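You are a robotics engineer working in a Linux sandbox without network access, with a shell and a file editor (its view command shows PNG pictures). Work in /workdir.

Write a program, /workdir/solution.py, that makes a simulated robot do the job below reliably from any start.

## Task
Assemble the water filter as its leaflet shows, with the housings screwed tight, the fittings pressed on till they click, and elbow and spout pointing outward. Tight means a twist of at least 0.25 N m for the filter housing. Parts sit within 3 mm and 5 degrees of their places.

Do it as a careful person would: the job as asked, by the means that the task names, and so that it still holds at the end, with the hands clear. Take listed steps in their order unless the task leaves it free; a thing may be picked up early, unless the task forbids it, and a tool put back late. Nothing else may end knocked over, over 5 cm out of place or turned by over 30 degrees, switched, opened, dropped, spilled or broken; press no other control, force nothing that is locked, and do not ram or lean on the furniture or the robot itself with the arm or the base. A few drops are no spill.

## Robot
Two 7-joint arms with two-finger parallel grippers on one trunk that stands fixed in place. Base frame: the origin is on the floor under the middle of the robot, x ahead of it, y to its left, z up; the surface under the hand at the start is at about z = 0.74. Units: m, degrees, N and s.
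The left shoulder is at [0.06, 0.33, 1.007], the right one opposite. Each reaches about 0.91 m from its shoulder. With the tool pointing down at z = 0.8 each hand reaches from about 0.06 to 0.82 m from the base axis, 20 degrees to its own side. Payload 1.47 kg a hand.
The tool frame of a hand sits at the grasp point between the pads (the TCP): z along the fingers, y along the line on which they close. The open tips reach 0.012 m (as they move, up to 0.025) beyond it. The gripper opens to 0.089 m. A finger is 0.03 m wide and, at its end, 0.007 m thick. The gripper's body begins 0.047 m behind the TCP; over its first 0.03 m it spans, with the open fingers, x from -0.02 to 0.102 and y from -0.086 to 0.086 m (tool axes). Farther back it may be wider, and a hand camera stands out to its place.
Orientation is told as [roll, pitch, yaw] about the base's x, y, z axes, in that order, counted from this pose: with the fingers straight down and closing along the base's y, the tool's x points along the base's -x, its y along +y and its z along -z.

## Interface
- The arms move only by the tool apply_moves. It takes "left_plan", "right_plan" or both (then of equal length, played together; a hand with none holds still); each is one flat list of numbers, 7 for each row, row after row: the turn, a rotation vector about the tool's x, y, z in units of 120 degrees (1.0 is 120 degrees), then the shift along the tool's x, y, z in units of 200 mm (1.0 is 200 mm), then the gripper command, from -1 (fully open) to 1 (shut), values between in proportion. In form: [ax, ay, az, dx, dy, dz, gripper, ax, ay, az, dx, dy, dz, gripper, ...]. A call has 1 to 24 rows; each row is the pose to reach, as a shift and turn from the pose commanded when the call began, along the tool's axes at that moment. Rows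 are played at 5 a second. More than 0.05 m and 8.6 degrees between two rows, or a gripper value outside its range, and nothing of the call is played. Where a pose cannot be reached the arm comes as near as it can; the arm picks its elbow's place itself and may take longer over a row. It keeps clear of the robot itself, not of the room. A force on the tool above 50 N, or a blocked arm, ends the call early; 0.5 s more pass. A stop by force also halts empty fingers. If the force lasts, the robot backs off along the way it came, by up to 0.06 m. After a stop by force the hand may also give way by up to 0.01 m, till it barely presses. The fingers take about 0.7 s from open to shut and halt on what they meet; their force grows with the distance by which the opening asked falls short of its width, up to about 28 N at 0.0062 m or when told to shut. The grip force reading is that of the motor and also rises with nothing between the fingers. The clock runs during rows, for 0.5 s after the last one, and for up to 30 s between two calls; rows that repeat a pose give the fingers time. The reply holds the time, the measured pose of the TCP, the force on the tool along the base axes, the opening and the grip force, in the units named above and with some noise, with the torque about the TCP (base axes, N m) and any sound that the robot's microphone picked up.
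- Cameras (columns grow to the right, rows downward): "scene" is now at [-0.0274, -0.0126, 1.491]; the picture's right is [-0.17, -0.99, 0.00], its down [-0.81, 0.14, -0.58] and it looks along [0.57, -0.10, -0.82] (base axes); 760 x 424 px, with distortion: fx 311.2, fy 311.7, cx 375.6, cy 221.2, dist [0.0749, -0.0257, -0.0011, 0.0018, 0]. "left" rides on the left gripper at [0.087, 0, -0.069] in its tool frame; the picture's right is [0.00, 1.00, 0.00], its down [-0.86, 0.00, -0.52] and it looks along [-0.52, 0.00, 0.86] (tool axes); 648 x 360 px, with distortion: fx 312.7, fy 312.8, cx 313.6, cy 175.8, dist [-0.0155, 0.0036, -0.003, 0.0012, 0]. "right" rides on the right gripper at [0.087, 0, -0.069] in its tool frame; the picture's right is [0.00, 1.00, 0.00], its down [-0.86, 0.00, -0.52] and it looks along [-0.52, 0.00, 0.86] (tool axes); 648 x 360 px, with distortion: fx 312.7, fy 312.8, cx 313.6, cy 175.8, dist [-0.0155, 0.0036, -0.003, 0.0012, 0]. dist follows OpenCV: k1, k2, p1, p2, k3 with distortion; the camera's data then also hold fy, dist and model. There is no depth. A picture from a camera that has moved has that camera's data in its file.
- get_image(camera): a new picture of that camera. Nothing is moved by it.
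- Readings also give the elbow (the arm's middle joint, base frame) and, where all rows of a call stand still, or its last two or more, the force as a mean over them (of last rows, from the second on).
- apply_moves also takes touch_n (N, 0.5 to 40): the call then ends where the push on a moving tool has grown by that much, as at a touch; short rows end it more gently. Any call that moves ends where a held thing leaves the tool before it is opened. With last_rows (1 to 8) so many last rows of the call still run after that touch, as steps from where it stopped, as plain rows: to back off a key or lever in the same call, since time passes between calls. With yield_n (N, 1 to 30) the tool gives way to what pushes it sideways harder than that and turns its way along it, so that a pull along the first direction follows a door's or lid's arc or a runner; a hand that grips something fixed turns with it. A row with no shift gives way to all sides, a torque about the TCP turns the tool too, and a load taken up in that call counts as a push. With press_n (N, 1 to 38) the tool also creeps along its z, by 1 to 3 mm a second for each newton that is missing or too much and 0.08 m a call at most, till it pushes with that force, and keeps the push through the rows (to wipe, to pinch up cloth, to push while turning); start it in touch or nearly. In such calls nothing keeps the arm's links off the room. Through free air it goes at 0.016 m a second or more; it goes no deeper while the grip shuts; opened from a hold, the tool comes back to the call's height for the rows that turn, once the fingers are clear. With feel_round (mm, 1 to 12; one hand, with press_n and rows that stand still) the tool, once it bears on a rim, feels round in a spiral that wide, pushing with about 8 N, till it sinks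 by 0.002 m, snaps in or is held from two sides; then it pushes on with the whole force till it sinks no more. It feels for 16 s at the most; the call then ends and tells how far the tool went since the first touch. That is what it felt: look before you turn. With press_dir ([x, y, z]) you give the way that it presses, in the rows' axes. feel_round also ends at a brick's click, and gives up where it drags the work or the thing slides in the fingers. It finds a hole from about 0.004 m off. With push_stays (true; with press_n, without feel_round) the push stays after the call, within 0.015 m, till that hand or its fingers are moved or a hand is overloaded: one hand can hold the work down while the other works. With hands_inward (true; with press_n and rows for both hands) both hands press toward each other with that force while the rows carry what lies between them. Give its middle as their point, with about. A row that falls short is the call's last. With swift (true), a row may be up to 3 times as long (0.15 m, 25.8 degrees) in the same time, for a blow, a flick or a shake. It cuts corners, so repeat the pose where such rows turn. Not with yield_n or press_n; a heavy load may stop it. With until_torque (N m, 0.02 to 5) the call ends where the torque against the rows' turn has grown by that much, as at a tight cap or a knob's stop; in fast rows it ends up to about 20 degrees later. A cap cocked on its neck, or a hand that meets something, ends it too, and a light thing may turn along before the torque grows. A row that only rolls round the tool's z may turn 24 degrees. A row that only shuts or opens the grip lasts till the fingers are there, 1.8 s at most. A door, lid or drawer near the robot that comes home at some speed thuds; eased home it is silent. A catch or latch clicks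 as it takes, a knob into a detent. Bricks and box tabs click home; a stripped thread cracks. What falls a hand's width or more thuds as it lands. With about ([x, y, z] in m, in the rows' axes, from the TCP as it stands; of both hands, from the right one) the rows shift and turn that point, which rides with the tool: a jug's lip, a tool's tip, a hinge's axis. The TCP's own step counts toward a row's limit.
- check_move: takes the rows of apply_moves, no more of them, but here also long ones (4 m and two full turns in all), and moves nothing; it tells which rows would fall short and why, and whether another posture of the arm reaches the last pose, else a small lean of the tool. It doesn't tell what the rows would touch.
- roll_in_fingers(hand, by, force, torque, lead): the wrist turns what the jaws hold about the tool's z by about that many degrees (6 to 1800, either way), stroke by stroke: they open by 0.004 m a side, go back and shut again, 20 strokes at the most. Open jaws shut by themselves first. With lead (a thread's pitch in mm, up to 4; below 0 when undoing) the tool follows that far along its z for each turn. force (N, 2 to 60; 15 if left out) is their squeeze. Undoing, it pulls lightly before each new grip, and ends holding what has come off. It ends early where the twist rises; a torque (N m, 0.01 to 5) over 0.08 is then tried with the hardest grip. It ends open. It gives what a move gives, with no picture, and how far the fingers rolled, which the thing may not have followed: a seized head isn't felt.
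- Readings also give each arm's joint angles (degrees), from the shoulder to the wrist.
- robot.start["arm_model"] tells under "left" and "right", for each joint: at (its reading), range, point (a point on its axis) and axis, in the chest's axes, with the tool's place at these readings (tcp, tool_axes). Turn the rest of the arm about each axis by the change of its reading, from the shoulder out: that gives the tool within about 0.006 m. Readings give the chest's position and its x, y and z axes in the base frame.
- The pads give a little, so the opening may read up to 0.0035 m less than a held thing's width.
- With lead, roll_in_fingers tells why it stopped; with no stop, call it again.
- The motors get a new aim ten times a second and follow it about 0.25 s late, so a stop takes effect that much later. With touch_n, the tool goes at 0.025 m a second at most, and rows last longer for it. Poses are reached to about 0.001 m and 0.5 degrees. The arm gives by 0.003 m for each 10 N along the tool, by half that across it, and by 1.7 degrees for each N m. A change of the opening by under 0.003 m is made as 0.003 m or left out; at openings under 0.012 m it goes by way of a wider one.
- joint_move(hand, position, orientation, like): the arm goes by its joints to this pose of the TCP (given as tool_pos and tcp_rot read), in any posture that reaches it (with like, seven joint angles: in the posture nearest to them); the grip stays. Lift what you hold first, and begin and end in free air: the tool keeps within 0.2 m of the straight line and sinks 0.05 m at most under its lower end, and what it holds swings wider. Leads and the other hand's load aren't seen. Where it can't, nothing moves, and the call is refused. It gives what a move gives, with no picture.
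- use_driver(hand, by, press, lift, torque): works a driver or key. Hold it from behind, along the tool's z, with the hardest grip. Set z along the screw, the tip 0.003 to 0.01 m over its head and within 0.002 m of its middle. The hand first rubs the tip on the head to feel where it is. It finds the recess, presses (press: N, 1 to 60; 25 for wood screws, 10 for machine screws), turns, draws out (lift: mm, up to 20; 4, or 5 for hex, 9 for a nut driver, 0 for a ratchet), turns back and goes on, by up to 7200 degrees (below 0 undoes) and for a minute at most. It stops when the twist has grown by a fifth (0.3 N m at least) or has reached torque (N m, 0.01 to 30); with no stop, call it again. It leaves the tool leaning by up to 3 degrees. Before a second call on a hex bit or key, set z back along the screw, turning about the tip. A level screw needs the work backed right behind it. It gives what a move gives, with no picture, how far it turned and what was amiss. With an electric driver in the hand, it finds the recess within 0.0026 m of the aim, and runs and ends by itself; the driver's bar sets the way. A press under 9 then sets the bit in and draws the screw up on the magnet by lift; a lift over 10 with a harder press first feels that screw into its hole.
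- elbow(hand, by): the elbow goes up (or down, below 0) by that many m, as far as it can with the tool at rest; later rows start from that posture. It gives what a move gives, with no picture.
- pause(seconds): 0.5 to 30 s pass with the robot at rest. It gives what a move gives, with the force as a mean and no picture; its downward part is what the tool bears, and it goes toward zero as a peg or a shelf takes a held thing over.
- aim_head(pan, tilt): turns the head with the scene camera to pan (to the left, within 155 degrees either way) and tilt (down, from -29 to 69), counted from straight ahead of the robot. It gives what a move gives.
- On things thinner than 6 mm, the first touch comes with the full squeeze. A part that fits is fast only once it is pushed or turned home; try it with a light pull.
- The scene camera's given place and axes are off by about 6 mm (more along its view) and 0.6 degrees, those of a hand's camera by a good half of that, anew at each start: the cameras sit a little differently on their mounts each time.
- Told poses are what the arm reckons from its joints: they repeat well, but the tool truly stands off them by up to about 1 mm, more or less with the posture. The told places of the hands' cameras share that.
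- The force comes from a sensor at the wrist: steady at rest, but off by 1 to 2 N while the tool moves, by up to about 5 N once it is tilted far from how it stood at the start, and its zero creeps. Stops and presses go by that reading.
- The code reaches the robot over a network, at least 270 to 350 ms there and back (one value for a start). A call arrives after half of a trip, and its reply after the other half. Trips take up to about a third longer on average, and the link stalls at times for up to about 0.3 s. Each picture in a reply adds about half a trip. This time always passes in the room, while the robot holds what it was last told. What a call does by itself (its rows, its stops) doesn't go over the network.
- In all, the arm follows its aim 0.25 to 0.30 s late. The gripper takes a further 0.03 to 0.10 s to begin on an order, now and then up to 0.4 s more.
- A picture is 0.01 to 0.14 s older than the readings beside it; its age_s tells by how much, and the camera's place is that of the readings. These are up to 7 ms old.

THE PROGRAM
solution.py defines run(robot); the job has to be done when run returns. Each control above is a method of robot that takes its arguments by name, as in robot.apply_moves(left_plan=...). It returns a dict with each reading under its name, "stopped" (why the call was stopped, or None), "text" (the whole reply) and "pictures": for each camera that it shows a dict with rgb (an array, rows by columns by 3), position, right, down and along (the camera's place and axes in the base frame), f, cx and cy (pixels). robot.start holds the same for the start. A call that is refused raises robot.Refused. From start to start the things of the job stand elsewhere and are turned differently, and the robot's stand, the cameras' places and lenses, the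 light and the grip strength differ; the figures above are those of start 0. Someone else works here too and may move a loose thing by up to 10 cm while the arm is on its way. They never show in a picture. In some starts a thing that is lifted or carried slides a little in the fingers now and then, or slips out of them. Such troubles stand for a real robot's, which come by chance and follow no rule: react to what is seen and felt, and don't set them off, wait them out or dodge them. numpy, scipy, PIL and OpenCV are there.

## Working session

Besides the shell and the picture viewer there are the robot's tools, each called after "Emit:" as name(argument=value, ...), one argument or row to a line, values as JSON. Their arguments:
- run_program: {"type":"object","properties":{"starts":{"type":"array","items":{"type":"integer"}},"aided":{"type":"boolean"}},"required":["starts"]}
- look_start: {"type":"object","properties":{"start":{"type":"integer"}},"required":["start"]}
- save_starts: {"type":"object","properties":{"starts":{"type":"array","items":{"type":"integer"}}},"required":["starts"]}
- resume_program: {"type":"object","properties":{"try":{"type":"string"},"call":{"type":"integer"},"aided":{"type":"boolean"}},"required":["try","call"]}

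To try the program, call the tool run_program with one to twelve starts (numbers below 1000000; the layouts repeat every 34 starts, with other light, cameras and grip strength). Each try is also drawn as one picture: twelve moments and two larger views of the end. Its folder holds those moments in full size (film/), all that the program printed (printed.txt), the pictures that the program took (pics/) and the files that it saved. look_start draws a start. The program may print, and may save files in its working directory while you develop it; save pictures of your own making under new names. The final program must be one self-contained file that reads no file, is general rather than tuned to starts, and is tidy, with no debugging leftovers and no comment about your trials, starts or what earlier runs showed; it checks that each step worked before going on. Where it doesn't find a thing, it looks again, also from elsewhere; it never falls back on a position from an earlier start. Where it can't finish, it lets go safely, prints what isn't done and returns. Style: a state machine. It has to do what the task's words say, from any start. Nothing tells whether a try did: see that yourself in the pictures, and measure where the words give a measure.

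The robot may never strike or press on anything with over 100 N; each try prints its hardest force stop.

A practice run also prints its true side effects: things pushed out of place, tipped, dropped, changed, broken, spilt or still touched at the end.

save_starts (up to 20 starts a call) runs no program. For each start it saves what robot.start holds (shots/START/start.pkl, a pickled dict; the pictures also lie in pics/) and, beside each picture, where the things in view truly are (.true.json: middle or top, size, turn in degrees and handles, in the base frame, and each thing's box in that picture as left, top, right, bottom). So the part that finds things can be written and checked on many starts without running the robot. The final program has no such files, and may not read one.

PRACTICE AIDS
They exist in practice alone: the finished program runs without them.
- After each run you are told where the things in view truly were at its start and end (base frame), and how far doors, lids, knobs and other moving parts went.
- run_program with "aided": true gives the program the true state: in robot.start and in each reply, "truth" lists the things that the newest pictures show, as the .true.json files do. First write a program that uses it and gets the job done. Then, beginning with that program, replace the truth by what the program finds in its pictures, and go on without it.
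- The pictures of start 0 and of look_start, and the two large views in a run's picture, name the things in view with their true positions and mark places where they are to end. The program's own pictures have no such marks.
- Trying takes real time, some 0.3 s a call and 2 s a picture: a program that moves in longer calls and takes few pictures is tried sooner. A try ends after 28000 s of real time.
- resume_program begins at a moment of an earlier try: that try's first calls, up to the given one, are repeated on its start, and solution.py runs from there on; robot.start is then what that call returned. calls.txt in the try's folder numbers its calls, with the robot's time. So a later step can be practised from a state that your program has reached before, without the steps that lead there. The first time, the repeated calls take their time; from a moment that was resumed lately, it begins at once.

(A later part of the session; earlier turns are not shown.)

```bash
cd /workdir; cat src/60_grasps.py src/65_planner.py
```

```text
# --------------------------------------------------------------------------------------------
# Ways to hold each part, and the places where the parts belong
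# --------------------------------------------------------------------------------------------

# A hold is a line on the part that comes between the pads.  `sides` are the turns of the tool, from
# pointing down the part's axis, at which the pads fit it.  A round part needs just one of them.
Hold = namedtuple("Hold", "start end width sides cost")
Grasp = namedtuple("Grasp", "tool width opening cost")  # the tool's pose in the frame of the part

ROUND, FLANKS, FRONTS, ENDS = turn(Z, [0]), turn(Z, [0, 180]), turn(Z, [90, 270]), turn(X, [90, 270])
CARTRIDGE_HOLDS = [Hold((0, 0, 0), (0, 0, 100), 37.6, ROUND, 0)]
HOLDS = {
    "sediment": CARTRIDGE_HOLDS, "carbon": CARTRIDGE_HOLDS, "resin": CARTRIDGE_HOLDS,
    "plug": [Hold((0, 0, 16.2), (0, 0, 30), 15.5, ROUND, 0), Hold((0, 0, 11), (0, 0, 17), 35.4, ROUND, 2)],
    "housing": [Hold((0, 0, 95), (0, 0, 116), 56, ROUND, 0), Hold((0, 0, 15), (0, 0, 93), 52, ROUND, 1)],
    "gauge": [Hold((0, 0, 21), (0, 0, 34), 34, ROUND, 0)],
    "knob": [Hold((0, 0, 0), (0, 0, 24), 27.5, ROUND, 0)],
    "elbow": [Hold((0, 0, 0), (0, 0, 32), 20, FLANKS, 0), Hold((12, 0, 16), (12, 0, 30), 44, FRONTS, 0.5),
              Hold((-8, 0, 16), (8, 0, 16), 32, ENDS, 1)],
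    "spout": [Hold((0, 0, 112), (6, 0, 156), 12, FLANKS, 0), Hold((0, 0, 35), (0, 0, 125), 12, FLANKS, 1.5),
              Hold((0, 0, 35), (0, 0, 125), 12, FRONTS, 1.5)],
}


@dataclass(eq=False)
class Step:
    """A part of the leaflet's stage, and its pose on the base.  The hand stops at some heights
    over that pose to look, and may let go where no more than `slack` is left to drop."""
    stage: int
    kind: str
    seat: np.ndarray
    stops: tuple
    slack: float = 0.0


STEPS = [
    *[Step(2, "ring", shift(*at, BASE_TOP), (46, 30), 21) for at in COLLARS],
    *[Step(3, kind, shift(*at, BASE_TOP), (50, 32)) for kind, at in zip(CARTRIDGES, COLLARS)],
    *[Step(4, "plug", shift(*at, BASE_TOP + 88), (36, 18), 4) for at in COLLARS],
    *[Step(5, "housing", shift(*at, BASE_TOP + 11), (125, 20)) for at in COLLARS],
    *[Step(6, kind, shift(*STUDS[kind], BASE_TOP), (38, 20)) for kind in ("gauge", "knob")],
    Step(7, "elbow", shift(*STUDS["elbow"], BASE_TOP) @ turn(Z, 180), (38, 20)),
    Step(7, "spout", shift(*STUDS["spout"], BASE_TOP), (38, 20)),
]
FITTINGS = tuple(STUDS)
THREAD_DEPTH, THREAD_PITCH = 6.0, 2.0
TAMP_OPENING, TAMP_DRAG = 49, 6.0
RING_WALL, RING_DIP, RING_OVERSHOOT, RING_DRAW = 23.0, 7.0, 1.0, 2.4


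def ring_grasps():
    """The soft ring is taken by its wall, so that it stays round.  The hand may lean outward
    about the edge of the inner finger."""
    tool = shift(y=4.6, z=tip_depth(9)) @ TOOL_DOWN
    return [Grasp(shift(y=RING_WALL - 4.6, z=1) @ turn(X, -lean) @ tool @ turn(Z, roll), 9, opening, cost + lean / 40)
            for lean in (0, 8, 16, 22) for roll in (0, 180) for opening, cost in ((18, 0), (15, 1))]


@functools.cache
def grasps_of(kind):
    """All grasps that put enough of a hold between the pads and leave the rest of the part free."""
    if kind == "ring":
        return ring_grasps()
    body, found = Body(kind, np.eye(4)), []
    points = np.vstack([skin(solid, 3) for solid in body.solids])
    for hold in HOLDS[kind]:
        length, tip = int(norm(np.subtract(hold.end, hold.start))), tip_depth(hold.width)
        line = np.linspace(hold.start, hold.end, length + 1)
        anchors = line[[length // 2]] if length < 25 else line[np.linspace(8, length - 8, 1 + length // 16).astype(int)]
        for anchor, side, lean, across, depth in itertools.product(anchors, hold.sides, range(-165, 181, 15),
                                                                   (0, -6, 6, -11, 11), (1.5, 4, 7, 11, 17)):
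            tool = frame(origin=anchor) @ side @ turn(Y, lean) @ TOOL_DOWN @ shift(-across, 0, depth - tip)
            x, _, z = moved(inverse(tool), line).T
            contact = np.count_nonzero((np.abs(x) < 13.5) & (z < tip - 1.5) & (z > tip - 34))
            x, y, z = moved(inverse(tool), points).T
            fouled = np.any((np.abs(x) < 16.5) & (z < tip + 1.5) & (np.abs(y) > hold.width / 2 + 0.6))
            if contact > 5 and not fouled and body.ball_gaps(placed_balls(tool, palm_balls(hold.width + 6)), 1).min() > 0:
                cost = hold.cost + 14 / min(contact, 26) + abs(across) / 16 + 1.5 / depth
                found += [Grasp(tool, hold.width, hold.width + 20, cost), Grasp(tool, hold.width, hold.width + 10, cost + 1)]
    return found


def seat_spins(kind):
    """The turns in which a part may go to its place.  A ring dips its free side behind the collar."""
    spins = turn(Z, np.zeros(1) if kind in SIDED else np.arange(0, 360, 15))
    if kind == "ring":
        return spins @ shift(y=RING_WALL - RING_OVERSHOOT) @ turn(X, RING_DIP) @ shift(y=-RING_WALL)
    if kind in CARTRIDGES:
        return np.concatenate([spins, spins @ shift(z=2 * Body(kind, np.eye(4)).middle[2]) @ turn(X, 180)])
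    return spins


def stances(body):
    """The ways in which a part can rest, the most upright first, each as a stack of poses that
    differ in heading, with the part's middle over the origin and its lowest point at zero."""
    for lean in sorted({lean for lean in REST_TILTS.get(body.kind, (0, 90)) if lean <= 90}):
        rolls = (0,) if lean == 0 else (90, 270) if body.kind in SIDED else (0, 180)
        poses = turn(Y, lean) @ turn(Z, rolls) @ frame(origin=-body.middle)
        if lean == 0 and body.kind in CARTRIDGES:
            poses = np.concatenate([poses, turn(X, 180) @ poses])
        poses = raised(poses, -moved(poses, body.skin)[..., 2].min(1))
        yield (turn(Z, np.arange(0, 360, 30))[:, None] @ poses).reshape(-1, 4, 4)


def rest_slack(kind):
    """How far over the table a part may be when the fingers that set it down touch first."""
    return 8.0 if kind == "ring" else 1.5


def load_balls(kind, in_hand):
    """A held part as balls in the frame of the tool."""
    return balls(moved(in_hand, np.vstack([skin(solid, 12) for solid in SHAPES[kind]])), 2)


# --------------------------------------------------------------------------------------------
# Planning for one arm
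# --------------------------------------------------------------------------------------------

HOVER, LIFT, LET_GO, MOST_LEAN = 60.0, 45.0, 9.0, 80.0
TRUNK = Body("trunk", np.eye(4), [slab(240, 480, 0, 1080, "black"), slab(200, 200, 1080, 1600, "black")])
MARGINS = {"base": 0.7, "ring board": 0.3, "spout board": 0.3, "leaflet": 10, "spout": 4, "trunk": 10}

Goals = namedtuple("Goals", "poses costs height")  # poses for a part, and from how high it is lowered
Move = namedtuple("Move", "cost tool joints")
Plan = namedtuple("Plan", "cost grasp pick place")
Strokes = namedtuple("Strokes", "cost tool joints angle")
NO_MOVE = Move(np.inf, None, None)


def backed(tools, distance):
    return tools @ shift(z=-distance)


def lean_cost(tools):
    return (angle_between(tools[..., :3, 2], -Z) / 40) ** 2


def slant_of(grasp):
    """Grasps of one slant differ only in where along the part and how deep they take hold."""
    return grasp.width, *np.round(grasp.tool[:3, :3], 1).flat


def sees_seat(grasp):
    """Whether the hand's camera has the place under a held part in its picture."""
    _, down, along = point_of(inverse(grasp.tool @ CAMERA_IN_TOOL), -25 * Z)
    return abs(down) < 0.52 * along


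class Planner:
    """Rates and chooses moves of one arm while the other one is parked."""

    def __init__(self, scene, arm):
        self.chain, self.joints, self.table = arm.chain, arm.joints, scene.table
        self.bodies = [TRUNK, *scene.obstacles()]
        self.other = arm.other.chain.bulk(arm.other.parked)[0]

    def gaps(self, spheres, far=20.0, ignore=()):
        """For each row of balls, its gap to each obstacle beyond that obstacle's margin."""
        gaps = [(spheres[..., 2] - spheres[..., 3]).min(1) - TABLE - 0.3,
                (spheres[..., 1] - spheres[..., 3]).min(1) - self.table[0, 1] - 10]
        if len(spheres) == 0:
            return np.zeros((0, 2))
        low, high = (spheres[..., :3] - spheres[..., 3:]).min((0, 1)), (spheres[..., :3] + spheres[..., 3:]).max((0, 1))
        for body in self.bodies:
            margin, extent = MARGINS.get(body.kind, 2.0), np.abs(body.pose[:3, :3]) @ body.half
            if body not in ignore and (np.abs(body.centre - (low + high) / 2) < (high - low) / 2 + extent + far + margin).all():
                gaps.append(body.ball_gaps(spheres, far + margin).min(1) - margin)
        return np.minimum(np.transpose(gaps), far)

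    def link_gaps(self, joints, far=20.0, ignore=()):
        """The least gap of the arm's links and hand from the room and from the other arm."""
        own = self.chain.bulk(joints)
        apart = (norm(own[:, :, None, :3] - self.other[:, :3]) - own[:, :, None, 3] - self.other[:, 3]).min((1, 2))
        return np.minimum(self.gaps(own[:, 4:14], far + 10, ignore).min(1), apart) - 10

    def rate(self, stations, ignore=()):
        """The cost of each of many moves, and the joint angles at which it begins.  A move is a
        list of stations, each with stacks of tool poses and of openings.  The costs tell of
        strained joints and of narrow gaps, and are infinite where a move cannot be made."""
        first, cost = self.chain.solve(stations[0][0])
        joints, crowding = first.copy(), np.zeros(len(cost))
        for tools, _ in stations[1:]:
            live = np.flatnonzero(np.isfinite(cost))
            if len(live):
                joints[live], miss = self.chain.descend(tools[live], joints[live], 5)
                cost[live] = np.maximum(cost[live], self.chain.strain(joints[live], miss))
        for tools, openings in stations[::-1]:
            live = np.flatnonzero(np.isfinite(cost + crowding))
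            if len(live):
                hands = np.array([hand_balls(opening) for opening in np.broadcast_to(openings, len(cost))[live]])
                gaps = self.gaps(placed_balls(tools[live], hands), 12, ignore)
                crowding[live] = np.maximum(crowding[live], np.where(gaps.min(1) > 0, np.sum((1 - gaps / 12) ** 4, 1) * 2, np.inf))
        live = np.flatnonzero(np.isfinite(cost + crowding))
        if len(live):
            cost[live] += np.where(np.minimum(self.link_gaps(first[live]), self.link_gaps(joints[live])) > 0, 0, np.inf)
        return cost + crowding, first

    def travel_cost(self, joints, start):
        return np.abs(joints - start).max(-1) / 400

    def rate_picks(self, body, tools, widths, openings):
        cost, joints = self.rate([(backed(tools, HOVER), openings), (backed(tools, 35), openings), (backed(tools, 15), openings),
                                  (raised(tools, LIFT), widths), (raised(tools, 20), widths), (tools, widths), (tools, openings)], [body])
        return cost + self.travel_cost(joints, self.joints), joints

    def rate_rests(self, body, poses, slants):
        """How hard it would be to take a part from each of some resting poses.  Grasps of the given
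        slants are tried first, at their costs, then those that come most nearly from its top."""
        def liking(grasp):
            return grasp.cost + slants.get(slant_of(grasp), 12 + 3 * lean_cost(grasp.tool))

        cost, grasps = np.full(len(poses), np.inf), sorted(grasps_of(body.kind), key=liking)
        for facing in np.unique(np.round(poses[:, 2, :3], 1), axis=0):
            alike, usable = np.flatnonzero(norm(poses[:, 2, :3] - facing) < 0.1), {}
            for grasp in grasps:
                tool = poses[alike[0]] @ grasp.tool
                if tool[2, 2] < -0.45 and abs(tool[2, 1]) < 0.1 and slant_of(grasp) not in usable:
                    hand = placed_balls(tool, hand_balls(grasp.width))
                    if (hand[:, 2] - hand[:, 3]).min() > moved(poses[alike[0]], body.skin)[:, 2].min() + 0.5:
                        usable[slant_of(grasp)] = grasp
                if len(usable) == 4:
                    break
            for grasp in usable.values():
                tools = poses[alike] @ grasp.tool
                effort = self.rate_picks(body, tools, grasp.width, grasp.opening)[0] + lean_cost(tools)
                cost[alike] = np.minimum(cost[alike], effort + liking(grasp))
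        return cost

    def best_place(self, body, grasp, goals, start):
        """The best way to lower a held part to one of some goals, let go and draw back."""
        tools = goals.poses @ grasp.tool
        upright = angle_between(tools[:, :3, 2], -Z) < MOST_LEAN
        if not upright.any():
            return NO_MOVE
        tools, extra = tools[upright], np.broadcast_to(goals.costs, len(upright))[upright] + (not sees_seat(grasp))
        cost, joints = self.rate([*[(raised(tools, goals.height * share), grasp.width) for share in (1, 0.66, 0.33)],
                                  *[(backed(tools, distance), grasp.width + LET_GO) for distance in (HOVER, 30, 12, 0)],
                                  (tools, grasp.width)], [body])
        cost = cost + extra + lean_cost(tools) + self.travel_cost(joints, start)
        return Move(cost.min(), tools[cost.argmin()], joints[cost.argmin()])

    def rate_slants(self, body, goals):
        """The slants of grasp with which a part can be set at one of some goals, and their costs."""
        costs, tries = {}, Counter()
        for grasp in sorted(grasps_of(body.kind), key=lambda grasp: grasp.cost):
            slant = slant_of(grasp)
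            if slant not in costs and tries[slant] < 3:
                tries[slant] += 1
                cost = self.best_place(body, grasp, goals, self.joints).cost
                costs.update({slant: cost} if np.isfinite(cost) else {})
        return costs

    def best_plan(self, body, goals, barred, limit):
        """The best grasp with which a part can be picked up and set at one of some goals, if it
        costs less than a limit.  Tool poses like the barred ones cost more."""
        grasps, best = grasps_of(body.kind), Plan(limit, None, None, None)
        pose, spins = body.pose, np.eye(4)[None]
        if body.kind not in SIDED:
            spins = turn(Z, azimuth_of(pose[2]) + np.arange(0, 360, 15))
        local = np.array([grasp.tool for grasp in grasps])
        tools = (pose @ spins)[None] @ local[:, None]
        leans = np.degrees(np.arccos(np.clip(-(local[:, :3, 2] @ goals.poses[:, 2, :3].T).min(1, initial=1), -1, 1)))
        hope = np.array([grasp.cost for grasp in grasps])[:, None] + lean_cost(tools) + (tools[..., 2, 1] / 0.3) ** 2
        bound = hope + np.where(leans < MOST_LEAN, (leans / 40) ** 2, np.inf)[:, None]
        bound[(tools[..., 2, 2] > -0.4) | (np.abs(tools[..., 2, 1]) > 0.55)] = np.inf
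        for tool in barred:
            bound += 3 * ((norm(tools[..., :3, 3] - tool[:3, 3]) < 12) & (np.sum(tools[..., :3, :3] * tool[:3, :3], (-1, -2)) > 2.8))
        places, tries = {}, Counter()
        slants = [slant_of(grasp) for grasp in grasps]
        while bound.min() + 0.7 < best.cost:
            batch = np.argsort(bound, None)[:min(200, np.isfinite(bound).sum())]
            numbers, sides = np.unravel_index(batch, bound.shape)
            costs, joints = self.rate_picks(body, tools[numbers, sides], *np.array([grasps[number][1:3] for number in numbers]).T)
            hopes, bound[numbers, sides] = costs + bound[numbers, sides], np.inf
            for i in np.argsort(hopes):
                number, pick = numbers[i], Move(costs[i], tools[numbers[i], sides[i]], joints[i])
                key = grasps[number].tool.tobytes()
                if hopes[i] + 0.2 < best.cost and key not in places and tries[slants[number]] < 8:
                    places[key] = self.best_place(body, grasps[number], goals, pick.joints)
                    tries[slants[number]] += 1
                total = hopes[i] - (leans[number] / 40) ** 2 + places.get(key, NO_MOVE).cost
                if total < best.cost:
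                    best = Plan(total, grasps[number], pick, places[key])
            bound[[tries[slant] == 8 for slant in slants]] = np.inf
        return best if best.grasp else None

    def best_strokes(self, housing):
        """The grasp on a housing's band that allows the longest, easiest turns."""
        best, headings = Strokes(np.inf, None, None, 0), -np.arange(0, 540, 7.5)
        for lean in (0, 12, -12, 24, -24, 36, -36):
            if abs(lean) / 8 + 1 > best.cost:
                break
            tools = housing.pose @ shift(z=105.5) @ turn(Z, headings) @ turn(Y, lean) @ TOOL_DOWN @ shift(z=14 - tip_depth(56))
            cost, joints = self.rate([(tools, 68), (raised(tools, -THREAD_DEPTH), 68), (raised(tools, -THREAD_DEPTH), 56)], [housing])
            entry, _ = self.rate([(backed(tools, distance), 68) for distance in (40, 20, 0)], [housing])
            smooth = (np.abs(np.diff(joints, axis=0)).max(1) < 20) & (np.abs(joints[1:, 6]) < 140) & (np.abs(joints[:-1, 6]) < 140)
            for first, steps in itertools.product(range(48), (4, 6, 8, 12, 16, 20, 24)):
                total = abs(lean) / 8 + 24 / steps + cost[first:first + steps + 1].max() + 0.2 * entry[first]
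                if smooth[first:first + steps].all() and total < best.cost:
                    best = Strokes(total, tools[first], joints[first], 7.5 * steps)
        return best

    def best_view(self, target, distance, earlier):
        """The best place from which to look at a point, away from the eyes of earlier views."""
        poses = grid(np.arange(0, 360, 15), (12, 24, 36, 48))
        tools = looking_at(target, distance, *poses.T)
        cost, joints = self.rate([(tools, FULL_OPENING), (raised(tools, -30), FULL_OPENING)])
        eyes = point_of(tools, CAMERA_IN_TOOL[:3, 3])
        for body in self.bodies:
            cost = cost + 2 * body.hides(target + 12 * Z, eyes) * (body.gap((target + 12 * Z)[None]) > 0)
        for eye in earlier:
            cost = cost + 6 * np.maximum(0, 1 - angle_between(eyes - target, eye - target) / 45)
        cost = cost + 3 * self.travel_cost(joints, self.joints) + lean_cost(tools)
        return Move(cost.min(), tools[cost.argmin()], joints[cost.argmin()])

    def route(self, goal, spheres, room, loaded):
        """Postures through which the arm can go to a goal in straight lines of its joints, with
        the given balls in its tool frame and, except near the ends, this much room around them.
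        A load is kept over the table.  The robot itself keeps the links off its trunk."""
        def free(joints):
            tools = self.chain.forward(joints)[0]
            gaps = np.minimum(self.gaps(placed_balls(tools, spheres), room).min(1), self.link_gaps(joints, room, [TRUNK]))
            return np.minimum(gaps, tools[:, 0, 3] - self.table[0, 0] - room) if loaded else gaps, tools

        def needed(tools):
            away = norm(tools[:, None, :3, 3] - ends[:, :3, 3])
            leaving = end_gaps - 1.5 + 0.2 * np.maximum(away - 25, 0) - np.clip(away / 10, 0, 0.3 * np.maximum(end_gaps, 0))
            return np.minimum(leaving.min(1), room - 0.1)

        def passable(a, b):
            gaps, tools = free(np.linspace(nodes[a], nodes[b], 4 + int(np.abs(nodes[a] - nodes[b]).max() / 4)))
            places = tools[:, :3, 3]
            aside = norm(places - np.linspace(places[0], places[-1], len(places)))
            return (gaps > needed(tools)).all() and aside.max() < 160 and places[:, 2].min() > min(places[[0, -1], 2]) - 35

        nodes = np.array([self.joints, goal])
        end_gaps, ends = free(nodes)
        shares, inward, up = grid((0, 0.5, 1), (0, 70, 170), (25, 60, 110, 180, 270)).T[..., None]
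        seeds = self.joints + shares * (goal - self.joints)
        vias = self.chain.forward(seeds)[0]
        vias[:, :3, 3] += unit((self.chain.shoulder - vias[:, :3, 3]) * (1, 1, 0)) * inward + Z * up
        joints, miss = self.chain.descend(vias, seeds)
        gaps, vias = free(joints)
        usable = (miss < 1) & (gaps > needed(vias)) & (np.abs(joints - self.chain.limits.mean(1)) < np.ptp(self.chain.limits, axis=1) / 2 - 3).all(1)
        nodes, places = np.vstack([nodes, joints[usable]]), np.concatenate([ends, vias[usable]])[:, :3, 3]
        lengths = 150 + norm(places[:, None] - places) + np.abs(nodes[:, None] - nodes).max(2)
        queue, reached = [(0.0, 0.0, [0])], set()
        while queue:
            _, so_far, path = heapq.heappop(queue)
            if path[-1] not in reached and (len(path) == 1 or passable(*path[-2:])):
                if path[-1] == 1:
                    return nodes[path[1:]]
                reached.add(path[-1])
                for node in set(range(len(nodes))) - reached:
                    length = so_far + lengths[path[-1], node]
                    heapq.heappush(queue, (length + lengths[node, 1] * (node != 1), length, path + [node]))
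        return None
```

```bash
cd /workdir; cat src/68_tasks.py src/70_arm.py
```

```text
# --------------------------------------------------------------------------------------------
# Choosing which arm moves which part, and where to
# --------------------------------------------------------------------------------------------

@dataclass
class Task:
    """A part to be moved: to the seat of a step or, with no step, to a free spot."""
    arm: "Arm"
    body: Body
    step: Step
    plan: Plan

    def __post_init__(self):
        self.slack = self.step.slack if self.step else rest_slack(self.body.kind)
        self.stops = self.step.stops if self.step else (LIFT + self.slack,)
        self.goal = raised(self.plan.place.tool, -self.slack) @ inverse(self.plan.grasp.tool)


def span(arm, *points):
    """How far out an arm has to reach for the farthest of some points."""
    return np.max([norm((point - arm.chain.shoulder)[..., :2]) for point in points], 0)


class Foreman:
    """Finds the next task for a step.  `barred` holds tool poses at which a grasp went wrong."""

    def __init__(self, scene, arms):
        self.scene, self.arms, self.barred = scene, arms, []
        self.detours, self.tampings = Counter(), Counter()

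    def seat(self, step):
        return self.scene.base.pose @ step.seat

    def nearest_arm(self, point):
        return min(self.arms, key=lambda arm: span(arm, point))

    def seat_goals(self, step):
        return Goals(raised(self.seat(step), step.slack) @ seat_spins(step.kind), 0.0, step.stops[0] - step.slack)

    def spot_goals(self, body, stance, arm, step):
        """Poses of a part in a stance at free spots where an arm can set it down, and from which it
        can best be taken again, on to the seat of a step if there is one."""
        placer = self.nearest_arm(self.seat(step)[:3, 3]) if step else arm
        poses, room = self.scene.free_places(body, stance)
        cost = np.where(room > 25, (np.maximum(80 - room, 0) / 25) ** 2, np.inf)
        cost += (np.maximum(self.scene.table[0, 0] + 110 - poses[..., 0, 3], 0) / 40) ** 2
        cost[(norm(poses[..., :2, 3] - body.centre[:2]) < 100) & (step is None)] = np.inf
        for one in (arm, placer):
            cost += (np.maximum(np.abs(span(one, poses[..., :3, 3]) - 490) - 90, 0) / 60) ** 2
        goals = []
        for column, costs in zip(poses.swapaxes(0, 1), cost.T):
            for _ in range(5):
                if np.isfinite(costs.min()):
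                    goals.append(column[costs.argmin()])
                    costs[norm(column[:, :3, 3] - goals[-1][:3, 3]) < 80] = np.inf
        goals, planner = np.reshape(goals, (-1, 4, 4)), Planner(self.scene, placer)
        ease = np.minimum(planner.rate_rests(body, goals, planner.rate_slants(body, self.seat_goals(step)) if step else {}), 30)
        return Goals(raised(goals, rest_slack(body.kind)), np.sqrt(1 + ease - ease.min(initial=30)) - 1, LIFT)

    def is_covered(self, body):
        """Whether lifting a part would push another one."""
        points = moved(raised(body.pose, np.array([6, 15, 30])), body.skin)
        return any(other.gap(points).min() < -2.5 for other in self.scene.loose() if other is not body)

    def blockers(self, step):
        """The loose parts that lie in the way into the seat of a step."""
        points = moved(raised(self.seat(step), np.arange(0, step.stops[0], 7)), SKINS[step.kind])
        return [other for other in self.scene.loose() if other.gap(points).min() < 0.5]

    def direct(self, step, bodies, limit=np.inf):
        """The easiest way to take one of some parts straight to the seat of a step."""
        seat, best = self.seat(step)[:3, 3], None
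        for body, arm in sorted(itertools.product(bodies, self.arms), key=lambda pair: span(pair[1], pair[0].centre, seat)):
            if span(arm, body.centre, seat) > 900 or best and limit < 4:
                break
            plan = Planner(self.scene, arm).best_plan(body, self.seat_goals(step), self.barred, limit)
            if plan:
                best, limit = Task(arm, body, step, plan), plan.cost - 0.3
        return best

    def set_aside(self, body, step):
        """Ways to set a part down at a free spot, one for each stance."""
        for stance in stances(body):
            for arm in sorted(self.arms, key=lambda arm: span(arm, body.centre)):
                plan = span(arm, body.centre) < 950 and Planner(self.scene, arm).best_plan(
                    body, self.spot_goals(body, stance, arm, step), self.barred, np.inf)
                if plan:
                    yield Task(arm, body, None, plan)
                    break

    def detour(self, step, bodies, limit):
        """A way to set a part down so that it is then easier to take to its seat.  With no limit
        to the cost, a way that only brings it into a handier pose will do."""
        handier = None
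        for body in bodies:
            for task in self.set_aside(body, step):
                before, body.pose = body.pose, task.goal
                onward = self.direct(step, [body], limit - 3 - task.plan.cost / 4)
                body.pose = before
                if onward:
                    return task
                if limit == np.inf and self.detours[body] < 2 and not handier:
                    handier = task
        return handier

    def clearing(self, bodies):
        """A way to move the first of some parts that can be moved out of the way."""
        for body in bodies:
            if self.detours[body] < 3 and not self.is_covered(body):
                for task in self.set_aside(body, None):
                    return task
        return None

    def neighbours(self, step, bodies):
        """The loose parts near the seat of a step or near one of some parts, nearest first."""
        def distance(other):
            return other.gap(np.array([self.seat(step)[:3, 3], *(body.centre for body in bodies if body is not other)])).min()

        return sorted((other for other in self.scene.loose() if distance(other) < 130), key=distance)

    def task_for(self, step):
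        """The task that takes a part to the seat of a step, or else one that helps toward it."""
        blockers = self.blockers(step)
        bodies = [body for body in blockers or self.scene.loose() if body.kind == step.kind]
        if len(blockers) > min(1, len(bodies)):
            task, other = None, self.clearing(blockers)
        else:
            free = sorted((body for body in bodies if not self.is_covered(body)), key=lambda body: self.scene.base.gap(body.centre))
            strays = [body for body in free if self.scene.base.gap(body.centre) < body.reach]
            task = strays and self.direct(step, strays) or self.direct(step, free)
            if not bodies or task and (task.plan.cost < 8 or self.detours[step]) or self.detours[step] > 7:
                return task
            other = self.detour(step, free, task.plan.cost if task else np.inf)
            other = other or (None if task else self.clearing(self.neighbours(step, bodies)))
        if other:
            self.detours.update([step, other.body])
        return other or task

    def task_with(self, arm, step, grasp):
        """What to do with the held part: take it to the seat of a step, or else set it down."""
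        def choices():
            if step and not self.blockers(step):
                yield step, self.seat_goals(step)
            for stance in stances(body):
                yield None, self.spot_goals(body, stance, arm, step)

        body, planner = self.scene.held, Planner(self.scene, arm)
        for chosen, goals in choices():
            place = planner.best_place(body, grasp, goals, arm.joints)
            if np.isfinite(place.cost):
                return Task(arm, body, chosen, Plan(place.cost, grasp, None, place))
        return None

    def tamping(self, step):
        """A way to push down a ring that is caught on its collar, with a finger on either side."""
        seat, best = self.seat(step)[:3, 3], None
        for ring in self.blockers(step) if step.kind == "ring" and self.tampings[step] < 4 else []:
            if ring.kind == "ring" and norm((ring.centre - seat)[:2]) < 8:
                downhill = 30 * ring.pose[:3, 2] + ring.centre - seat
                for arm, lean, aside in itertools.product(self.arms, (0, 12, -12, 24, -24), (0, 20, -20, 40, -40)):
                    tool = turn(Y, lean) @ TOOL_DOWN @ shift(x=13 * np.sign(lean), z=-tip_depth(TAMP_OPENING))
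                    grasp = Grasp(tool, TAMP_OPENING, TAMP_OPENING, 0)
                    poses = frame(origin=seat + 6.5 * Z) @ turn(Z, azimuth_of(downhill) + aside + np.array([90, 270]))
                    place = Planner(self.scene, arm).best_place(ring, grasp, Goals(poses, 0.0, LIFT), arm.joints)
                    cost = place.cost + abs(aside) / 20 + abs(lean) / 12
                    if cost < (best.plan.cost if best else np.inf):
                        best = Task(arm, ring, step, Plan(cost, grasp, None, place))
        self.tampings[step] += best is not None
        return best


# --------------------------------------------------------------------------------------------
# Driving the robot
# --------------------------------------------------------------------------------------------

class Mishap(Exception):
    """Something did not go as planned."""


def difference(a, b):
    """The distance and the angle between two poses."""
    return norm(a[:3, 3] - b[:3, 3]), norm(rotation_vector(a @ inverse(b)))


def within(a, b, distance, angle):
    return np.all(np.less(difference(a, b), (distance, angle)))


class Arm:
    """One arm with its gripper and its camera, and their latest readings."""

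    def __init__(self, robot, side):
        self.robot, self.side, self.sign, self.other = robot, side, 1 if side == "left" else -1, None
        self.chain, self.camera = Chain(robot.start, side), Camera(robot.start["pictures"][side])
        self.parked = self.posture(shift(270, self.sign * 370, 1130) @ turn(Z, -self.sign * 70) @ TOOL_DOWN)
        self.opening, self.clicked = FULL_OPENING, False
        self.read(robot.start)

    def posture(self, tool):
        return self.chain.solve(tool[None])[0][0]

    def read(self, reply):
        def reading(name):
            return np.array(reply.get(f"{self.side}_{name}", reply[f"{self.side}_contact_force"]), float)

        rotation = Rotation.from_euler("xyz", reading("tcp_rot"), degrees=True).as_matrix()
        self.pose = frame(rotation, 1000 * reading("tool_pos")) @ TOOL_DOWN
        self.joints, self.width = reading("joint angles"), 1000 * float(reading("grip_width"))
        self.force, self.torque = reading("mean force"), reading("wrist_torque")
        self.stopped = reply.get("stopped")
        self.clicked |= any(line.startswith("heard") and ("snap" in line or "click" in line)
                            for line in reply.get("text", "").splitlines())

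    def call(self, control, **arguments):
        """Runs a control of the robot.  A stop that was not asked for is a mishap."""
        self.read(getattr(self.robot, control)(**arguments))
        if self.stopped and any(sign in self.stopped for sign in ("left the tool", "blocked", "its limit")):
            raise Mishap(self.stopped.split(": ")[-1].split(";")[0])

    def rest(self, seconds=0.5):
        self.call("pause", seconds=seconds)

    def look(self):
        self.rest()
        view = View(self.camera, self.robot.get_image(camera=self.side)["pictures"][self.side], self.width)
        if self.camera.wood is not None:
            view.weigh_colours()
        return view

    def follow(self, poses, **options):
        """Plays rows through some tool poses.  False if it was stopped on the way."""
        origin = self.pose
        for first in range(0, len(poses), 24):
            steps = inverse(origin) @ np.array(poses[first:first + 24])
            grip = np.full(len(steps), np.clip(1 - 2 * self.opening / FULL_OPENING, -1, 1))
            rows = np.c_[rotation_vector(steps) / 120, steps[:, :3, 3] / 200, grip]
            self.call("apply_moves", **{f"{self.side}_plan": rows.ravel().tolist()}, **options)
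            if self.stopped:
                return False
            origin = origin @ steps[-1]
        return True

    def move(self, goal):
        count = int(1 + np.max(np.divide(difference(goal, self.pose), (15, 5))))
        self.follow(blend(self.pose, goal, np.arange(1, count + 1) / count))

    def settle(self, goal):
        """Closes in on a nearby pose as exactly as the arm can."""
        for _ in range(3):
            if not within(self.pose, goal, 0.4, 0.6):
                self.follow([goal] * 3)

    def feel(self, goal, force, pace=5.0):
        """Goes straight to a pose and slows down before it.  False if it met something first."""
        length = max(difference(goal, self.pose)[0], 0.1)
        left = np.r_[np.arange(0, 8, 1.6), np.arange(8, length, pace)]
        return self.follow(blend(self.pose, goal, 1 - left[left < length][::-1] / length), touch_n=force)

    def push_down(self, force, rows, **options):
        self.follow([self.pose] * rows, press_n=force, press_dir=(-self.pose[2, :3]).tolist(), **options)

    def unload(self, idle_force):
        """Gives way until the hand bears no more than it does in free air."""
        for _ in range(3):
            if norm(self.force - idle_force) > 4:
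                self.follow([frame(origin=0.3 * (self.force - idle_force)) @ self.pose] * 2)

    def twist_about(self, point):
        """The torque on the hand about the vertical through a point, in N m."""
        return self.torque[2] + np.cross(self.pose[:3, 3] - point, self.force)[2] / 1000

    def set_opening(self, opening):
        if opening != self.opening:
            self.opening = opening
            self.follow([self.pose])

    def swing_to(self, joints):
        """Goes to a posture along a straight line of the joints."""
        way = self.chain.forward(np.linspace(self.joints, joints, 2 + int(np.abs(joints - self.joints).max() / 2)))[0]
        orientation = Rotation.from_matrix((way[-1] @ TOOL_DOWN)[:3, :3]).as_euler("xyz", degrees=True)
        try:
            self.call("joint_move", hand=self.side, position=(way[-1, :3, 3] / 1000).tolist(),
                      orientation=orientation.tolist(), like=joints.tolist())
        except self.robot.Refused:
            self.follow(way[1:])
```

```bash
cd /workdir; head -c 29000 src/80_job.py
```

```text
# --------------------------------------------------------------------------------------------
# The state machine
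# --------------------------------------------------------------------------------------------

# For the left arm: the point looked at, the camera's distance, its azimuth and its lean.
OVERVIEWS = [((600, 380), 470, 30, 36), ((570, 370), 440, 82, 33), ((440, 300), 440, 180, 33),
             ((590, 160), 440, -90, 33), ((700, 90), 440, -60, 27)]
MOST_MISHAPS, MOST_VIEWS = 50, 24
EMPTY_WIDTH, SCREW_OPENING = 2.5, 68.0
SNUG, TIGHT, TIGHT_ENOUGH = 0.15, 0.5, 0.35  # twists in N m


@dataclass
class Screwing:
    """A housing that is being screwed on: the foot of its axis, the tool's pose at the start of
    a stroke as seen from there, the angle of a stroke, and the angle turned so far."""
    step: Step
    foot: np.ndarray
    grip: np.ndarray
    stroke: float
    turned: float = 0.0
    strokes: int = 0


class Job:
    """Each state is a method that does one thing, checks it, and returns the next state.

    survey -> decide, and from there by one of these ways back to decide:
        hunt
        reach -> grasp -> carry -> align -> hook, or insert (-> press) -> release -> check
        replan -> carry -> ...
        tamp -> check
        straddle -> stroke <-> tighten -> withdraw
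    or at last (give_up ->) finish.  A mishap in any state leads through `recover` to `decide`.
    """

    def __init__(self, robot):
        self.robot, self.arms = robot, [Arm(robot, side) for side in ("left", "right")]
        self.arms[0].other, self.arms[1].other = self.arms[::-1]
        self.views = [View(arm.camera, robot.start["pictures"][arm.side], arm.width) for arm in self.arms]
        self.scene = self.foreman = self.task = self.screwing = None
        self.arm, self.way_out = self.arms[0], None  # the arm at work, and where it can draw back to
        self.as_taken = self.in_hand = None  # the held part's pose in the tool: as gripped, as last seen
        self.idle_force, self.tries = np.zeros(3), 0
        self.seated, self.secured = {}, set()  # the part of each step; those screwed or clicked on
        self.searched, self.rounds, self.mishaps = defaultdict(list), Counter(), 0

    def run(self, state):
        while state:
            try:
                state = state()
            except (Mishap, self.robot.Refused) as mishap:
                self.mishaps += 1
                print(f"While in '{state.__name__}': {mishap}")
                state = self.recover if self.mishaps < MOST_MISHAPS + 10 else None
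        self.report()

    # ---- Helpers

    def is_seated(self, step):
        return step in self.seated and self.seated[step] in self.scene.mounted

    def is_done(self, step):
        return self.is_seated(step) and (step.kind not in ("housing", *FITTINGS) or self.seated[step] in self.secured)

    def open_steps(self):
        """The steps of the earliest stage that is not complete."""
        steps = [step for step in STEPS if not self.is_done(step)]
        return [step for step in steps if step.stage == steps[0].stage]

    def note_seated(self, step, body, sunk=0.0):
        self.scene.mount(body, raised(step.seat, -sunk))
        self.seated[step] = body

    def travel(self, arm, joints):
        """Takes an arm to a posture by a free way, with the other arm parked."""
        if np.abs(arm.other.joints - arm.other.parked).max() > 25 and joints is not arm.parked:
            self.travel(arm.other, arm.other.parked)
        self.arm, self.way_out = arm, None
        spheres, loaded = hand_balls(round(arm.width)), self.scene.held is not None and arm is self.task.arm
        if loaded:
            spheres = np.vstack([spheres, load_balls(self.scene.held.kind, self.in_hand)])
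        planner = Planner(self.scene, arm)
        routes = (planner.route(joints, spheres, room, loaded) for room in (35, 20, 8))
        route = next((route for route in routes if route is not None), None)
        if route is None:
            self.way_out = shift(*unit(arm.chain.shoulder - arm.pose[:3, 3])[:2] * 15, 30) @ arm.pose
            raise Mishap(f"the {arm.side} arm has no free way")
        for posture in route:
            arm.swing_to(posture)

    def lose(self, body):
        self.scene.lose(body)
        self.searched[body.kind], self.views = [], []

    def next_lookout(self, kind):
        """The next place at which to look for a missing thing: the hints, then all over the table."""
        searched = self.searched[kind]
        sweep = grid((440, 660), self.scene.table[:, 1].mean() + np.arange(-480, 481, 240), [TABLE + 20])
        sweep = sweep[np.argsort(norm(sweep - searched[0]))] if searched else sweep
        places = [(hint, 70) for hint in self.scene.hints.get(kind, []) if len(searched) < 12] + [(place, 120) for place in sweep]
        return next((place for place, apart in places if all(norm((place - other)[:2]) > apart for other in searched)), None)

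    def see_base(self, view, step, *but):
        """The base's pose as a close view of a seat shows it."""
        pose = self.scene.sight_base(view, step.seat, *but)
        if pose is None:
            self.lose(self.scene.base)
            raise Mishap("the base is not where it was")
        return pose

    def tool_at(self, height):
        """The tool pose that holds the part at a height over its goal."""
        return raised(self.task.goal, height) @ inverse(self.in_hand)

    def height(self):
        """How far the held part is over its goal."""
        return (self.arm.pose @ self.in_hand - self.task.goal)[2] @ (*self.task.body.middle, 1)

    def mind_grip(self):
        if self.arm.width < EMPTY_WIDTH:
            raise Mishap(f"the {self.task.body.kind} slipped out of the fingers")

    # ---- Finding things

    def survey(self):
        """Looks over the table with both hand cameras and builds the model of it."""
        for arm in self.arms:
            arm.other.swing_to(arm.other.parked)
            for (x, y), distance, azimuth, lean in OVERVIEWS:
                arm.swing_to(arm.posture(looking_at((x, arm.sign * y, TABLE), distance, arm.sign * azimuth, lean)))
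                self.views.append(arm.look())
        cameras = [arm.camera for arm in self.arms]
        for camera in cameras:
            own = [view for view in self.views if view.camera is camera]
            place_mount(camera, own)
            find_wood(camera, own)
        reconcile(self.views, cameras)
        for view in self.views:
            view.weigh_colours()
        self.scene = Scene(find_table(self.views))
        self.foreman = Foreman(self.scene, self.arms)
        self.scene.take_stock(self.views)
        return self.decide

    def hunt(self):
        """Looks for a missing thing at one more place, from several sides."""
        kind, target = next((kind, place) for kind in self.scene.missing() if (place := self.next_lookout(kind)) is not None)
        self.searched[kind].append(target)
        for _ in range(3):
            eyes = [view.eye for view in self.views if norm(view.eye - target) < 480]
            for arm in sorted(self.arms, key=lambda arm: span(arm, target)):
                move = Planner(self.scene, arm).best_view(target, 420 if kind in FURNISHINGS else 330, eyes)
                if np.isfinite(move.cost):
                    self.travel(arm, move.joints)
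                    self.views = [*self.views[1 - MOST_VIEWS:], arm.look()]
                    break
        if self.views:
            self.scene.take_stock(self.views)
        return self.decide

    # ---- Choosing

    def adopt(self, step):
        """Counts a part as seated if it is seen at the seat of a step."""
        seat = self.foreman.seat(step)
        for body in self.scene.loose():
            if body.kind == step.kind and step.kind not in FITTINGS:
                offset, lean = body.centre - point_of(seat, body.middle), tilt(body.pose)
                sunk = THREAD_DEPTH * (step.kind == "housing")
                if norm(offset[:2]) < 3 and -3 - sunk < offset[2] < 2.5 and min(lean, 180 - lean if step.kind in TWO_ENDED else lean) < 4:
                    self.note_seated(step, body, np.clip(-offset[2], 0, sunk))
                    return

    def decide(self):
        """Chooses what to do next."""
        def urgency(step):
            return len(self.foreman.blockers(step)), min(span(arm, self.foreman.seat(step)[:3, 3]) for arm in self.arms)

        if self.mishaps >= MOST_MISHAPS:
            return self.give_up
        if self.scene.held:
            return self.replan
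        missing = self.scene.missing()
        if any(self.next_lookout(kind) is not None for kind in missing):
            return self.hunt
        if "base" in missing:
            return self.search_again(["base"])
        for step in self.open_steps():
            if not self.is_seated(step):
                self.adopt(step)
        steps = self.open_steps()
        if any(map(self.is_seated, steps)):
            return self.straddle
        for step in sorted(steps, key=urgency, reverse=True):
            if step in self.seated and step.kind in missing:
                continue  # the part that was put there may still be on that seat
            self.task = self.foreman.tamping(step)
            if self.task:
                return self.tamp
            self.task = self.foreman.task_for(step)
            if self.task:
                return self.reach
        return self.search_again([step.kind for step in steps if step.kind in missing]) if steps else self.finish

    def search_again(self, kinds):
        """The state that goes over the table once more for one of some things, if that is worth it."""
        for kind in kinds:
            if self.rounds[kind] < 2:
                self.rounds[kind] += 1
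                self.searched[kind] = []
                return self.hunt
        return self.give_up

    def replan(self):
        """Chooses anew how to place the held part.  After two tries it is set down."""
        self.tries += 1
        grasp = self.task.plan.grasp._replace(tool=inverse(self.in_hand))
        step = self.task.step if self.tries < 2 and self.scene.all_of("base") else None
        task = self.foreman.task_with(self.task.arm, step, grasp)
        if task is None or self.tries > 5:
            return self.lay_down
        self.task = task
        return self.carry

    # ---- Moving a part

    def reach(self):
        """Brings the hand over the part and makes sure that all is still as planned."""
        arm, body, plan = self.task.arm, self.task.body, self.task.plan
        self.foreman.barred.append(plan.pick.tool)
        arm.set_opening(plan.grasp.opening)
        self.travel(arm, plan.pick.joints)
        view, before = arm.look(), body.pose
        gone = [other for other in self.scene.vanished(view) if other is not body]
        gone += [] if self.scene.confirm(body, view, body.freedom * (1, 1, 0.25, 0.3, 0.3, 1)) else [body]
        for other in gone:
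            self.lose(other)
        if gone or not within(body.pose, before, 4, 5):
            raise Mishap(f"things near the {body.kind} are not where they were")
        self.task.plan = plan._replace(pick=plan.pick._replace(tool=body.pose @ inverse(before) @ plan.pick.tool))
        return self.grasp

    def grasp(self):
        """Closes the fingers on the part and lifts it.  For a ring the tips go down till they touch."""
        arm, body, plan = self.task.arm, self.task.body, self.task.plan
        self.way_out, self.views = backed(plan.pick.tool, HOVER), []
        arm.move(self.way_out)
        if body.kind == "ring":
            arm.feel(raised(plan.pick.tool, -3.5), 3)
        elif not arm.feel(plan.pick.tool, 5):
            arm.move(backed(arm.pose, 1))
        if not within(arm.pose, plan.pick.tool, 4.5, 3):
            raise Mishap(f"the hand met something on its way to the {body.kind}")
        arm.set_opening(0)
        if not -3.5 < arm.width - plan.grasp.width < 5:
            width = arm.width
            arm.set_opening(plan.grasp.opening)
            raise Mishap(f"the fingers closed to {width:.0f} mm on the {body.kind}")
        offset = (inverse(arm.pose) @ plan.pick.tool)[:3, 3] * (1, 0, 1)
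        self.as_taken = self.in_hand = frame(origin=offset) @ inverse(plan.grasp.tool)
        self.scene.held, self.tries, self.way_out = body, 0, raised(arm.pose, LIFT)
        if not arm.feel(self.way_out, 20):
            self.scene.held, self.way_out = None, backed(plan.pick.tool, HOVER)
            arm.feel(plan.pick.tool, 5)
            arm.set_opening(plan.grasp.opening)
            raise Mishap(f"the {body.kind} does not lift freely")
        self.mind_grip()
        self.foreman.barred.pop()
        return self.carry

    def carry(self):
        self.travel(self.task.arm, self.task.plan.place.joints)
        self.mind_grip()
        return self.align

    def sight(self, on_base):
        """Looks how the part lies in the hand and where its goal, given on the base, really is."""
        arm, task = self.arm, self.task
        view = arm.look()
        self.mind_grip()
        in_hand, has_slid = self.scene.sight_held(view, arm.pose, self.as_taken)
        if in_hand is not None:
            self.in_hand, self.as_taken = in_hand, in_hand if has_slid else self.as_taken
        task.body.pose = arm.pose @ self.in_hand
        if task.step:
            task.goal = self.see_base(view, task.step, task.body) @ on_base
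            if in_hand is None:
                raise Mishap(f"the {task.body.kind} is not seen in the fingers as it was taken")

    def align(self):
        """Lowers the part stop by stop, and by sight brings it exactly over its goal."""
        arm, task = self.arm, self.task
        self.way_out = arm.pose
        on_base = task.step and inverse(self.scene.base.pose) @ task.goal
        for number, height in enumerate(task.stops):
            if number and not arm.feel(self.tool_at(height), 5):
                raise Mishap(f"the {task.body.kind} met something over its seat")
            for _ in range(3):
                self.sight(on_base)
                if not within(self.tool_at(height), arm.pose, 14, 10):
                    raise Mishap(f"the {task.body.kind} has shifted in the fingers")
                settled = within(self.tool_at(height), arm.pose, 2.5, 2)
                arm.move(self.tool_at(height))
                if settled:
                    break
        arm.rest()
        self.idle_force, arm.clicked = arm.force, False
        return self.hook if task.step and task.body.kind == "ring" else self.insert

    def hook(self):
        """Lowers a ring till the fingers touch the collar, and draws its dipped side against the
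        collar's wall, so that the gripped side falls clear."""
        arm, task = self.arm, self.task
        arm.feel(self.tool_at(12), 3, 1.6)
        self.mind_grip()
        if not 14 < self.height() < task.slack + 3:
            raise Mishap(f"the ring stops {self.height():.0f} mm over its place")
        arm.settle(frame(origin=RING_DRAW * unit(task.goal[:3, 1] * (1, 1, 0))) @ self.tool_at(self.height() + 0.8))
        return self.release

    def insert(self):
        """Lowers the part until it bears, and feels for the way in if that is too soon."""
        arm, task = self.arm, self.task
        if arm.feel(self.tool_at(-3), 4, 1.6 if task.step else 5):
            arm.feel(self.tool_at(-9 if task.step else -25), 4)
        if task.step and self.height() > task.slack + 4:
            arm.push_down(10, 4, feel_round=4)
        self.mind_grip()
        if task.step and not -6 < self.height() < task.slack + 4:
            raise Mishap(f"the {task.body.kind} stops {self.height():.0f} mm over its place")
        return self.press if task.step and task.body.kind in FITTINGS else self.release

    def press(self):
        """Presses a fitting on until it clicks.  With no click heard, a light pull tells."""
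        arm = self.arm
        for force in (18, 26, 34):
            if not arm.clicked:
                arm.push_down(force, 10)
        if not arm.clicked:
            arm.unload(self.idle_force)
            if arm.feel(raised(arm.pose, 6), 5):
                raise Mishap(f"the {self.task.body.kind} did not click on")
        self.secured.add(self.task.body)
        return self.release

    def release(self):
        """Lets go and draws back."""
        arm, task = self.arm, self.task
        arm.unload(self.idle_force)
        self.scene.held, task.body.pose = None, task.goal
        task.body.freedom = FLAT if abs(task.goal[2, 2]) > 0.99 else FREE
        if task.step:
            self.note_seated(task.step, task.body)
        arm.set_opening(round(max(task.plan.grasp.width, arm.width) + LET_GO))
        self.way_out = backed(arm.pose, HOVER)
        arm.move(self.way_out)
        return self.check

    def tamp(self):
        """Frees a ring that is caught on its collar.  One finger presses its high side onto the
        rim and wipes it off; then both go down beside the collar."""
        arm, task = self.task.arm, self.task
        arm.set_opening(TAMP_OPENING)
        self.travel(arm, task.plan.place.joints)
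        on_base, self.way_out, self.views = inverse(self.scene.base.pose) @ task.plan.place.tool, arm.pose, []
        tool = self.see_base(arm.look(), task.step) @ on_base
        start = tool @ shift(y=TAMP_DRAG * np.sign(tool[:3, 1] @ task.body.pose[:3, 2]))
        arm.move(raised(start, 28))
        arm.feel(raised(start, 9), 2.5, 1.6)
        arm.follow(blend(arm.pose, raised(tool, arm.pose[2, 3] - tool[2, 3] - 0.5), np.linspace(0, 1, 7)[1:]))
        arm.feel(tool, 9, 1.6)
        arm.move(raised(tool, HOVER))
        self.note_seated(task.step, task.body)
        return self.check

    def check(self):
        """Looks whether the part has stayed where it was put."""
        task, view = self.task, self.arm.look()
        self.way_out = None
        if task.step:
            self.see_base(view, task.step, task.body)
        body, goal, centre = task.body, task.body.pose, task.body.centre
        seen = self.scene.confirm(body, view, FREE if task.step else body.freedom * (1, 1, 0.25, 0.3, 0.3, 1))
        stayed = norm(body.centre - centre) < 4 and angle_between(body.pose[:3, 2], goal[:3, 2]) < 8
        if body not in self.secured and not (seen and stayed):
            if seen and body.kind == "ring":
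                self.scene.unmount(body)
            else:
                self.lose(body)
            raise Mishap(f"the {body.kind} is not seen where it was put")
        if task.step:
            self.note_seated(task.step, body)
        return self.decide

    # ---- Screwing a housing tight

    def straddle(self):
        """Brings the open fingers down on both sides of a housing's band."""
        step = next(filter(self.is_seated, self.open_steps()))
        housing, self.views = self.seated[step], []
        strokes, arm = min(((Planner(self.scene, arm).best_strokes(housing), arm) for arm in self.arms
                            if span(arm, housing.centre) < 860), key=lambda pair: pair[0].cost, default=(NO_MOVE, None))
        if not np.isfinite(strokes.cost):
            return self.give_up
        grip = frame(origin=-housing.pose[:3, 3]) @ strokes.tool
        arm.set_opening(SCREW_OPENING)
        self.travel(arm, arm.chain.descend(backed(strokes.tool, 40)[None], strokes.joints)[0][0])
        self.see_base(arm.look(), step)
        self.screwing = Screwing(step, frame(origin=housing.pose[:3, 3]), grip, strokes.angle)
        tool = self.screwing.foot @ grip
        self.way_out = backed(tool, 40)
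        arm.move(self.way_out)
        if not arm.feel(tool, 5) and not within(arm.pose, tool, 3, 3):
            raise Mishap("the hand met something on its way to the housing")
        return self.stroke

    def seize(self):
        """Shuts the fingers on the housing's band."""
        self.screwing.strokes += 1
        self.arm.set_opening(0)
        trouble = ("is not between the fingers" if abs(self.arm.width - 56) > 3.5 else
                   "turns without getting tight" if self.screwing.turned > 2400 or self.screwing.strokes > 100 else None)
        if trouble:
            self.arm.set_opening(SCREW_OPENING)
            self.lose(self.seated[self.screwing.step])
            raise Mishap(f"the housing {trouble}")

    def wind(self, angles, **options):
        """Turns the gripped housing clockwise down its thread.  False if it was stopped."""
        arm, screwing, before = self.arm, self.screwing, self.arm.pose
        room = max(0, screwing.foot[2, 3] - TABLE - screwing.step.seat[2, 3] + THREAD_DEPTH)
        way = shift(z=-np.minimum(THREAD_PITCH * angles / 360, room)) @ turn(Z, -angles)
        unhindered = arm.follow(screwing.foot @ way @ inverse(screwing.foot) @ before, **options)
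        motion = arm.pose @ inverse(before)
        angle = 90 - heading(motion @ turn(Z, 90))
        band = point_of(motion @ screwing.foot, (0, 0, 105))
        screwing.foot = shift(*band[:2], screwing.foot[2, 3] - min(THREAD_PITCH * angle / 360, room))
        screwing.turned += angle
        return unhindered

    def turn_back(self):
        """Opens the fingers and takes them round to the start of a stroke."""
        arm, screwing = self.arm, self.screwing
        arm.set_opening(SCREW_OPENING)
        angle = 90 - heading(arm.pose @ inverse(screwing.grip) @ turn(Z, 90))
        arm.follow(screwing.foot @ turn(Z, np.linspace(-angle, 0, 2 + int(abs(angle) / 8))[1:]) @ screwing.grip)

    def stroke(self):
        """Turns the housing by one stroke of the wrist, or until it resists."""
        self.seize()
        unhindered = self.wind(np.arange(7.5, self.screwing.stroke + 1, 7.5), until_torque=SNUG)
        self.turn_back()
        return self.stroke if unhindered else self.tighten

    def tighten(self):
        """Turns the housing on in small steps, and reads the twist after each with the hand at rest."""
        arm, screwing, twists = self.arm, self.screwing, [0.0]
        arm.rest()
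        idle = arm.twist_about(screwing.foot[:3, 3])
        self.seize()
        while twists[-1] < TIGHT and len(twists) < 16:
            self.wind(np.full(2, 2.0))
            twists.append(arm.twist_about(screwing.foot[:3, 3]) - idle)
        if max(twists) > TIGHT_ENOUGH and twists[-1] > SNUG:
            return self.withdraw
        self.turn_back()
        return self.tighten if twists[-1] > SNUG else self.stroke

    def withdraw(self):
        """Lets go of a tight housing and notes where the base has come to stand."""
        arm, step = self.arm, self.screwing.step
        self.secured.add(self.seated[step])
        self.note_seated(step, self.seated[step], THREAD_DEPTH)
        arm.set_opening(SCREW_OPENING)
        self.way_out = backed(arm.pose, 40)
        arm.move(self.way_out)
        self.see_base(arm.look(), step)
        return self.decide

    # ---- Trouble, and the end

    def recover(self):
        """Gets the hand into free air after a mishap, and notes if it has lost its part."""
        arm, held = self.arm, self.scene and self.scene.held
        arm.rest(1.5)
        if held and arm.width < EMPTY_WIDTH:
            self.scene.held, held.pose = None, arm.pose @ self.in_hand
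            self.lose(held)
            self.scene.hints[held.kind] = [np.r_[held.centre[:2], TABLE + 30]]
        elif not held and arm.opening == 0 and arm.width > EMPTY_WIDTH:
            arm.set_opening(min(FULL_OPENING, round(arm.width + LET_GO)))
        if self.way_out is not None:
            way_out, self.way_out = self.way_out, None
            arm.move(way_out)
        return self.decide if self.scene else self.survey

    def lay_down(self):
        """Lowers the held part gently just where it is, and lets go."""
        arm, held = self.task.arm, self.scene.held
        arm.feel(raised(arm.pose, TABLE - arm.pose[2, 3]), 4)
        arm.set_opening(min(FULL_OPENING, round(arm.width + LET_GO)))
        self.scene.held, held.pose, self.way_out = None, arm.pose @ self.in_hand, backed(arm.pose, HOVER)
        self.lose(held)
        arm.move(self.way_out)
        return self.decide

    def give_up(self):
        return self.lay_down if self.scene.held else self.finish

    def finish(self):
        """Takes both hands clear of the work."""
        for arm in (self.arm, self.arm.other):
            if np.abs(arm.joints - arm.parked).max() > 25:
                self.travel(arm, arm.parked)

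    def report(self):
        undone = [f"{step.kind} (stage {step.stage})" for step in STEPS if not self.is_done(step)]
        print("Not done: " + ", ".join(undone) if undone else "The filter is assembled.")


def run(robot):
    job = Job(robot)
    job.run(job.survey)
```

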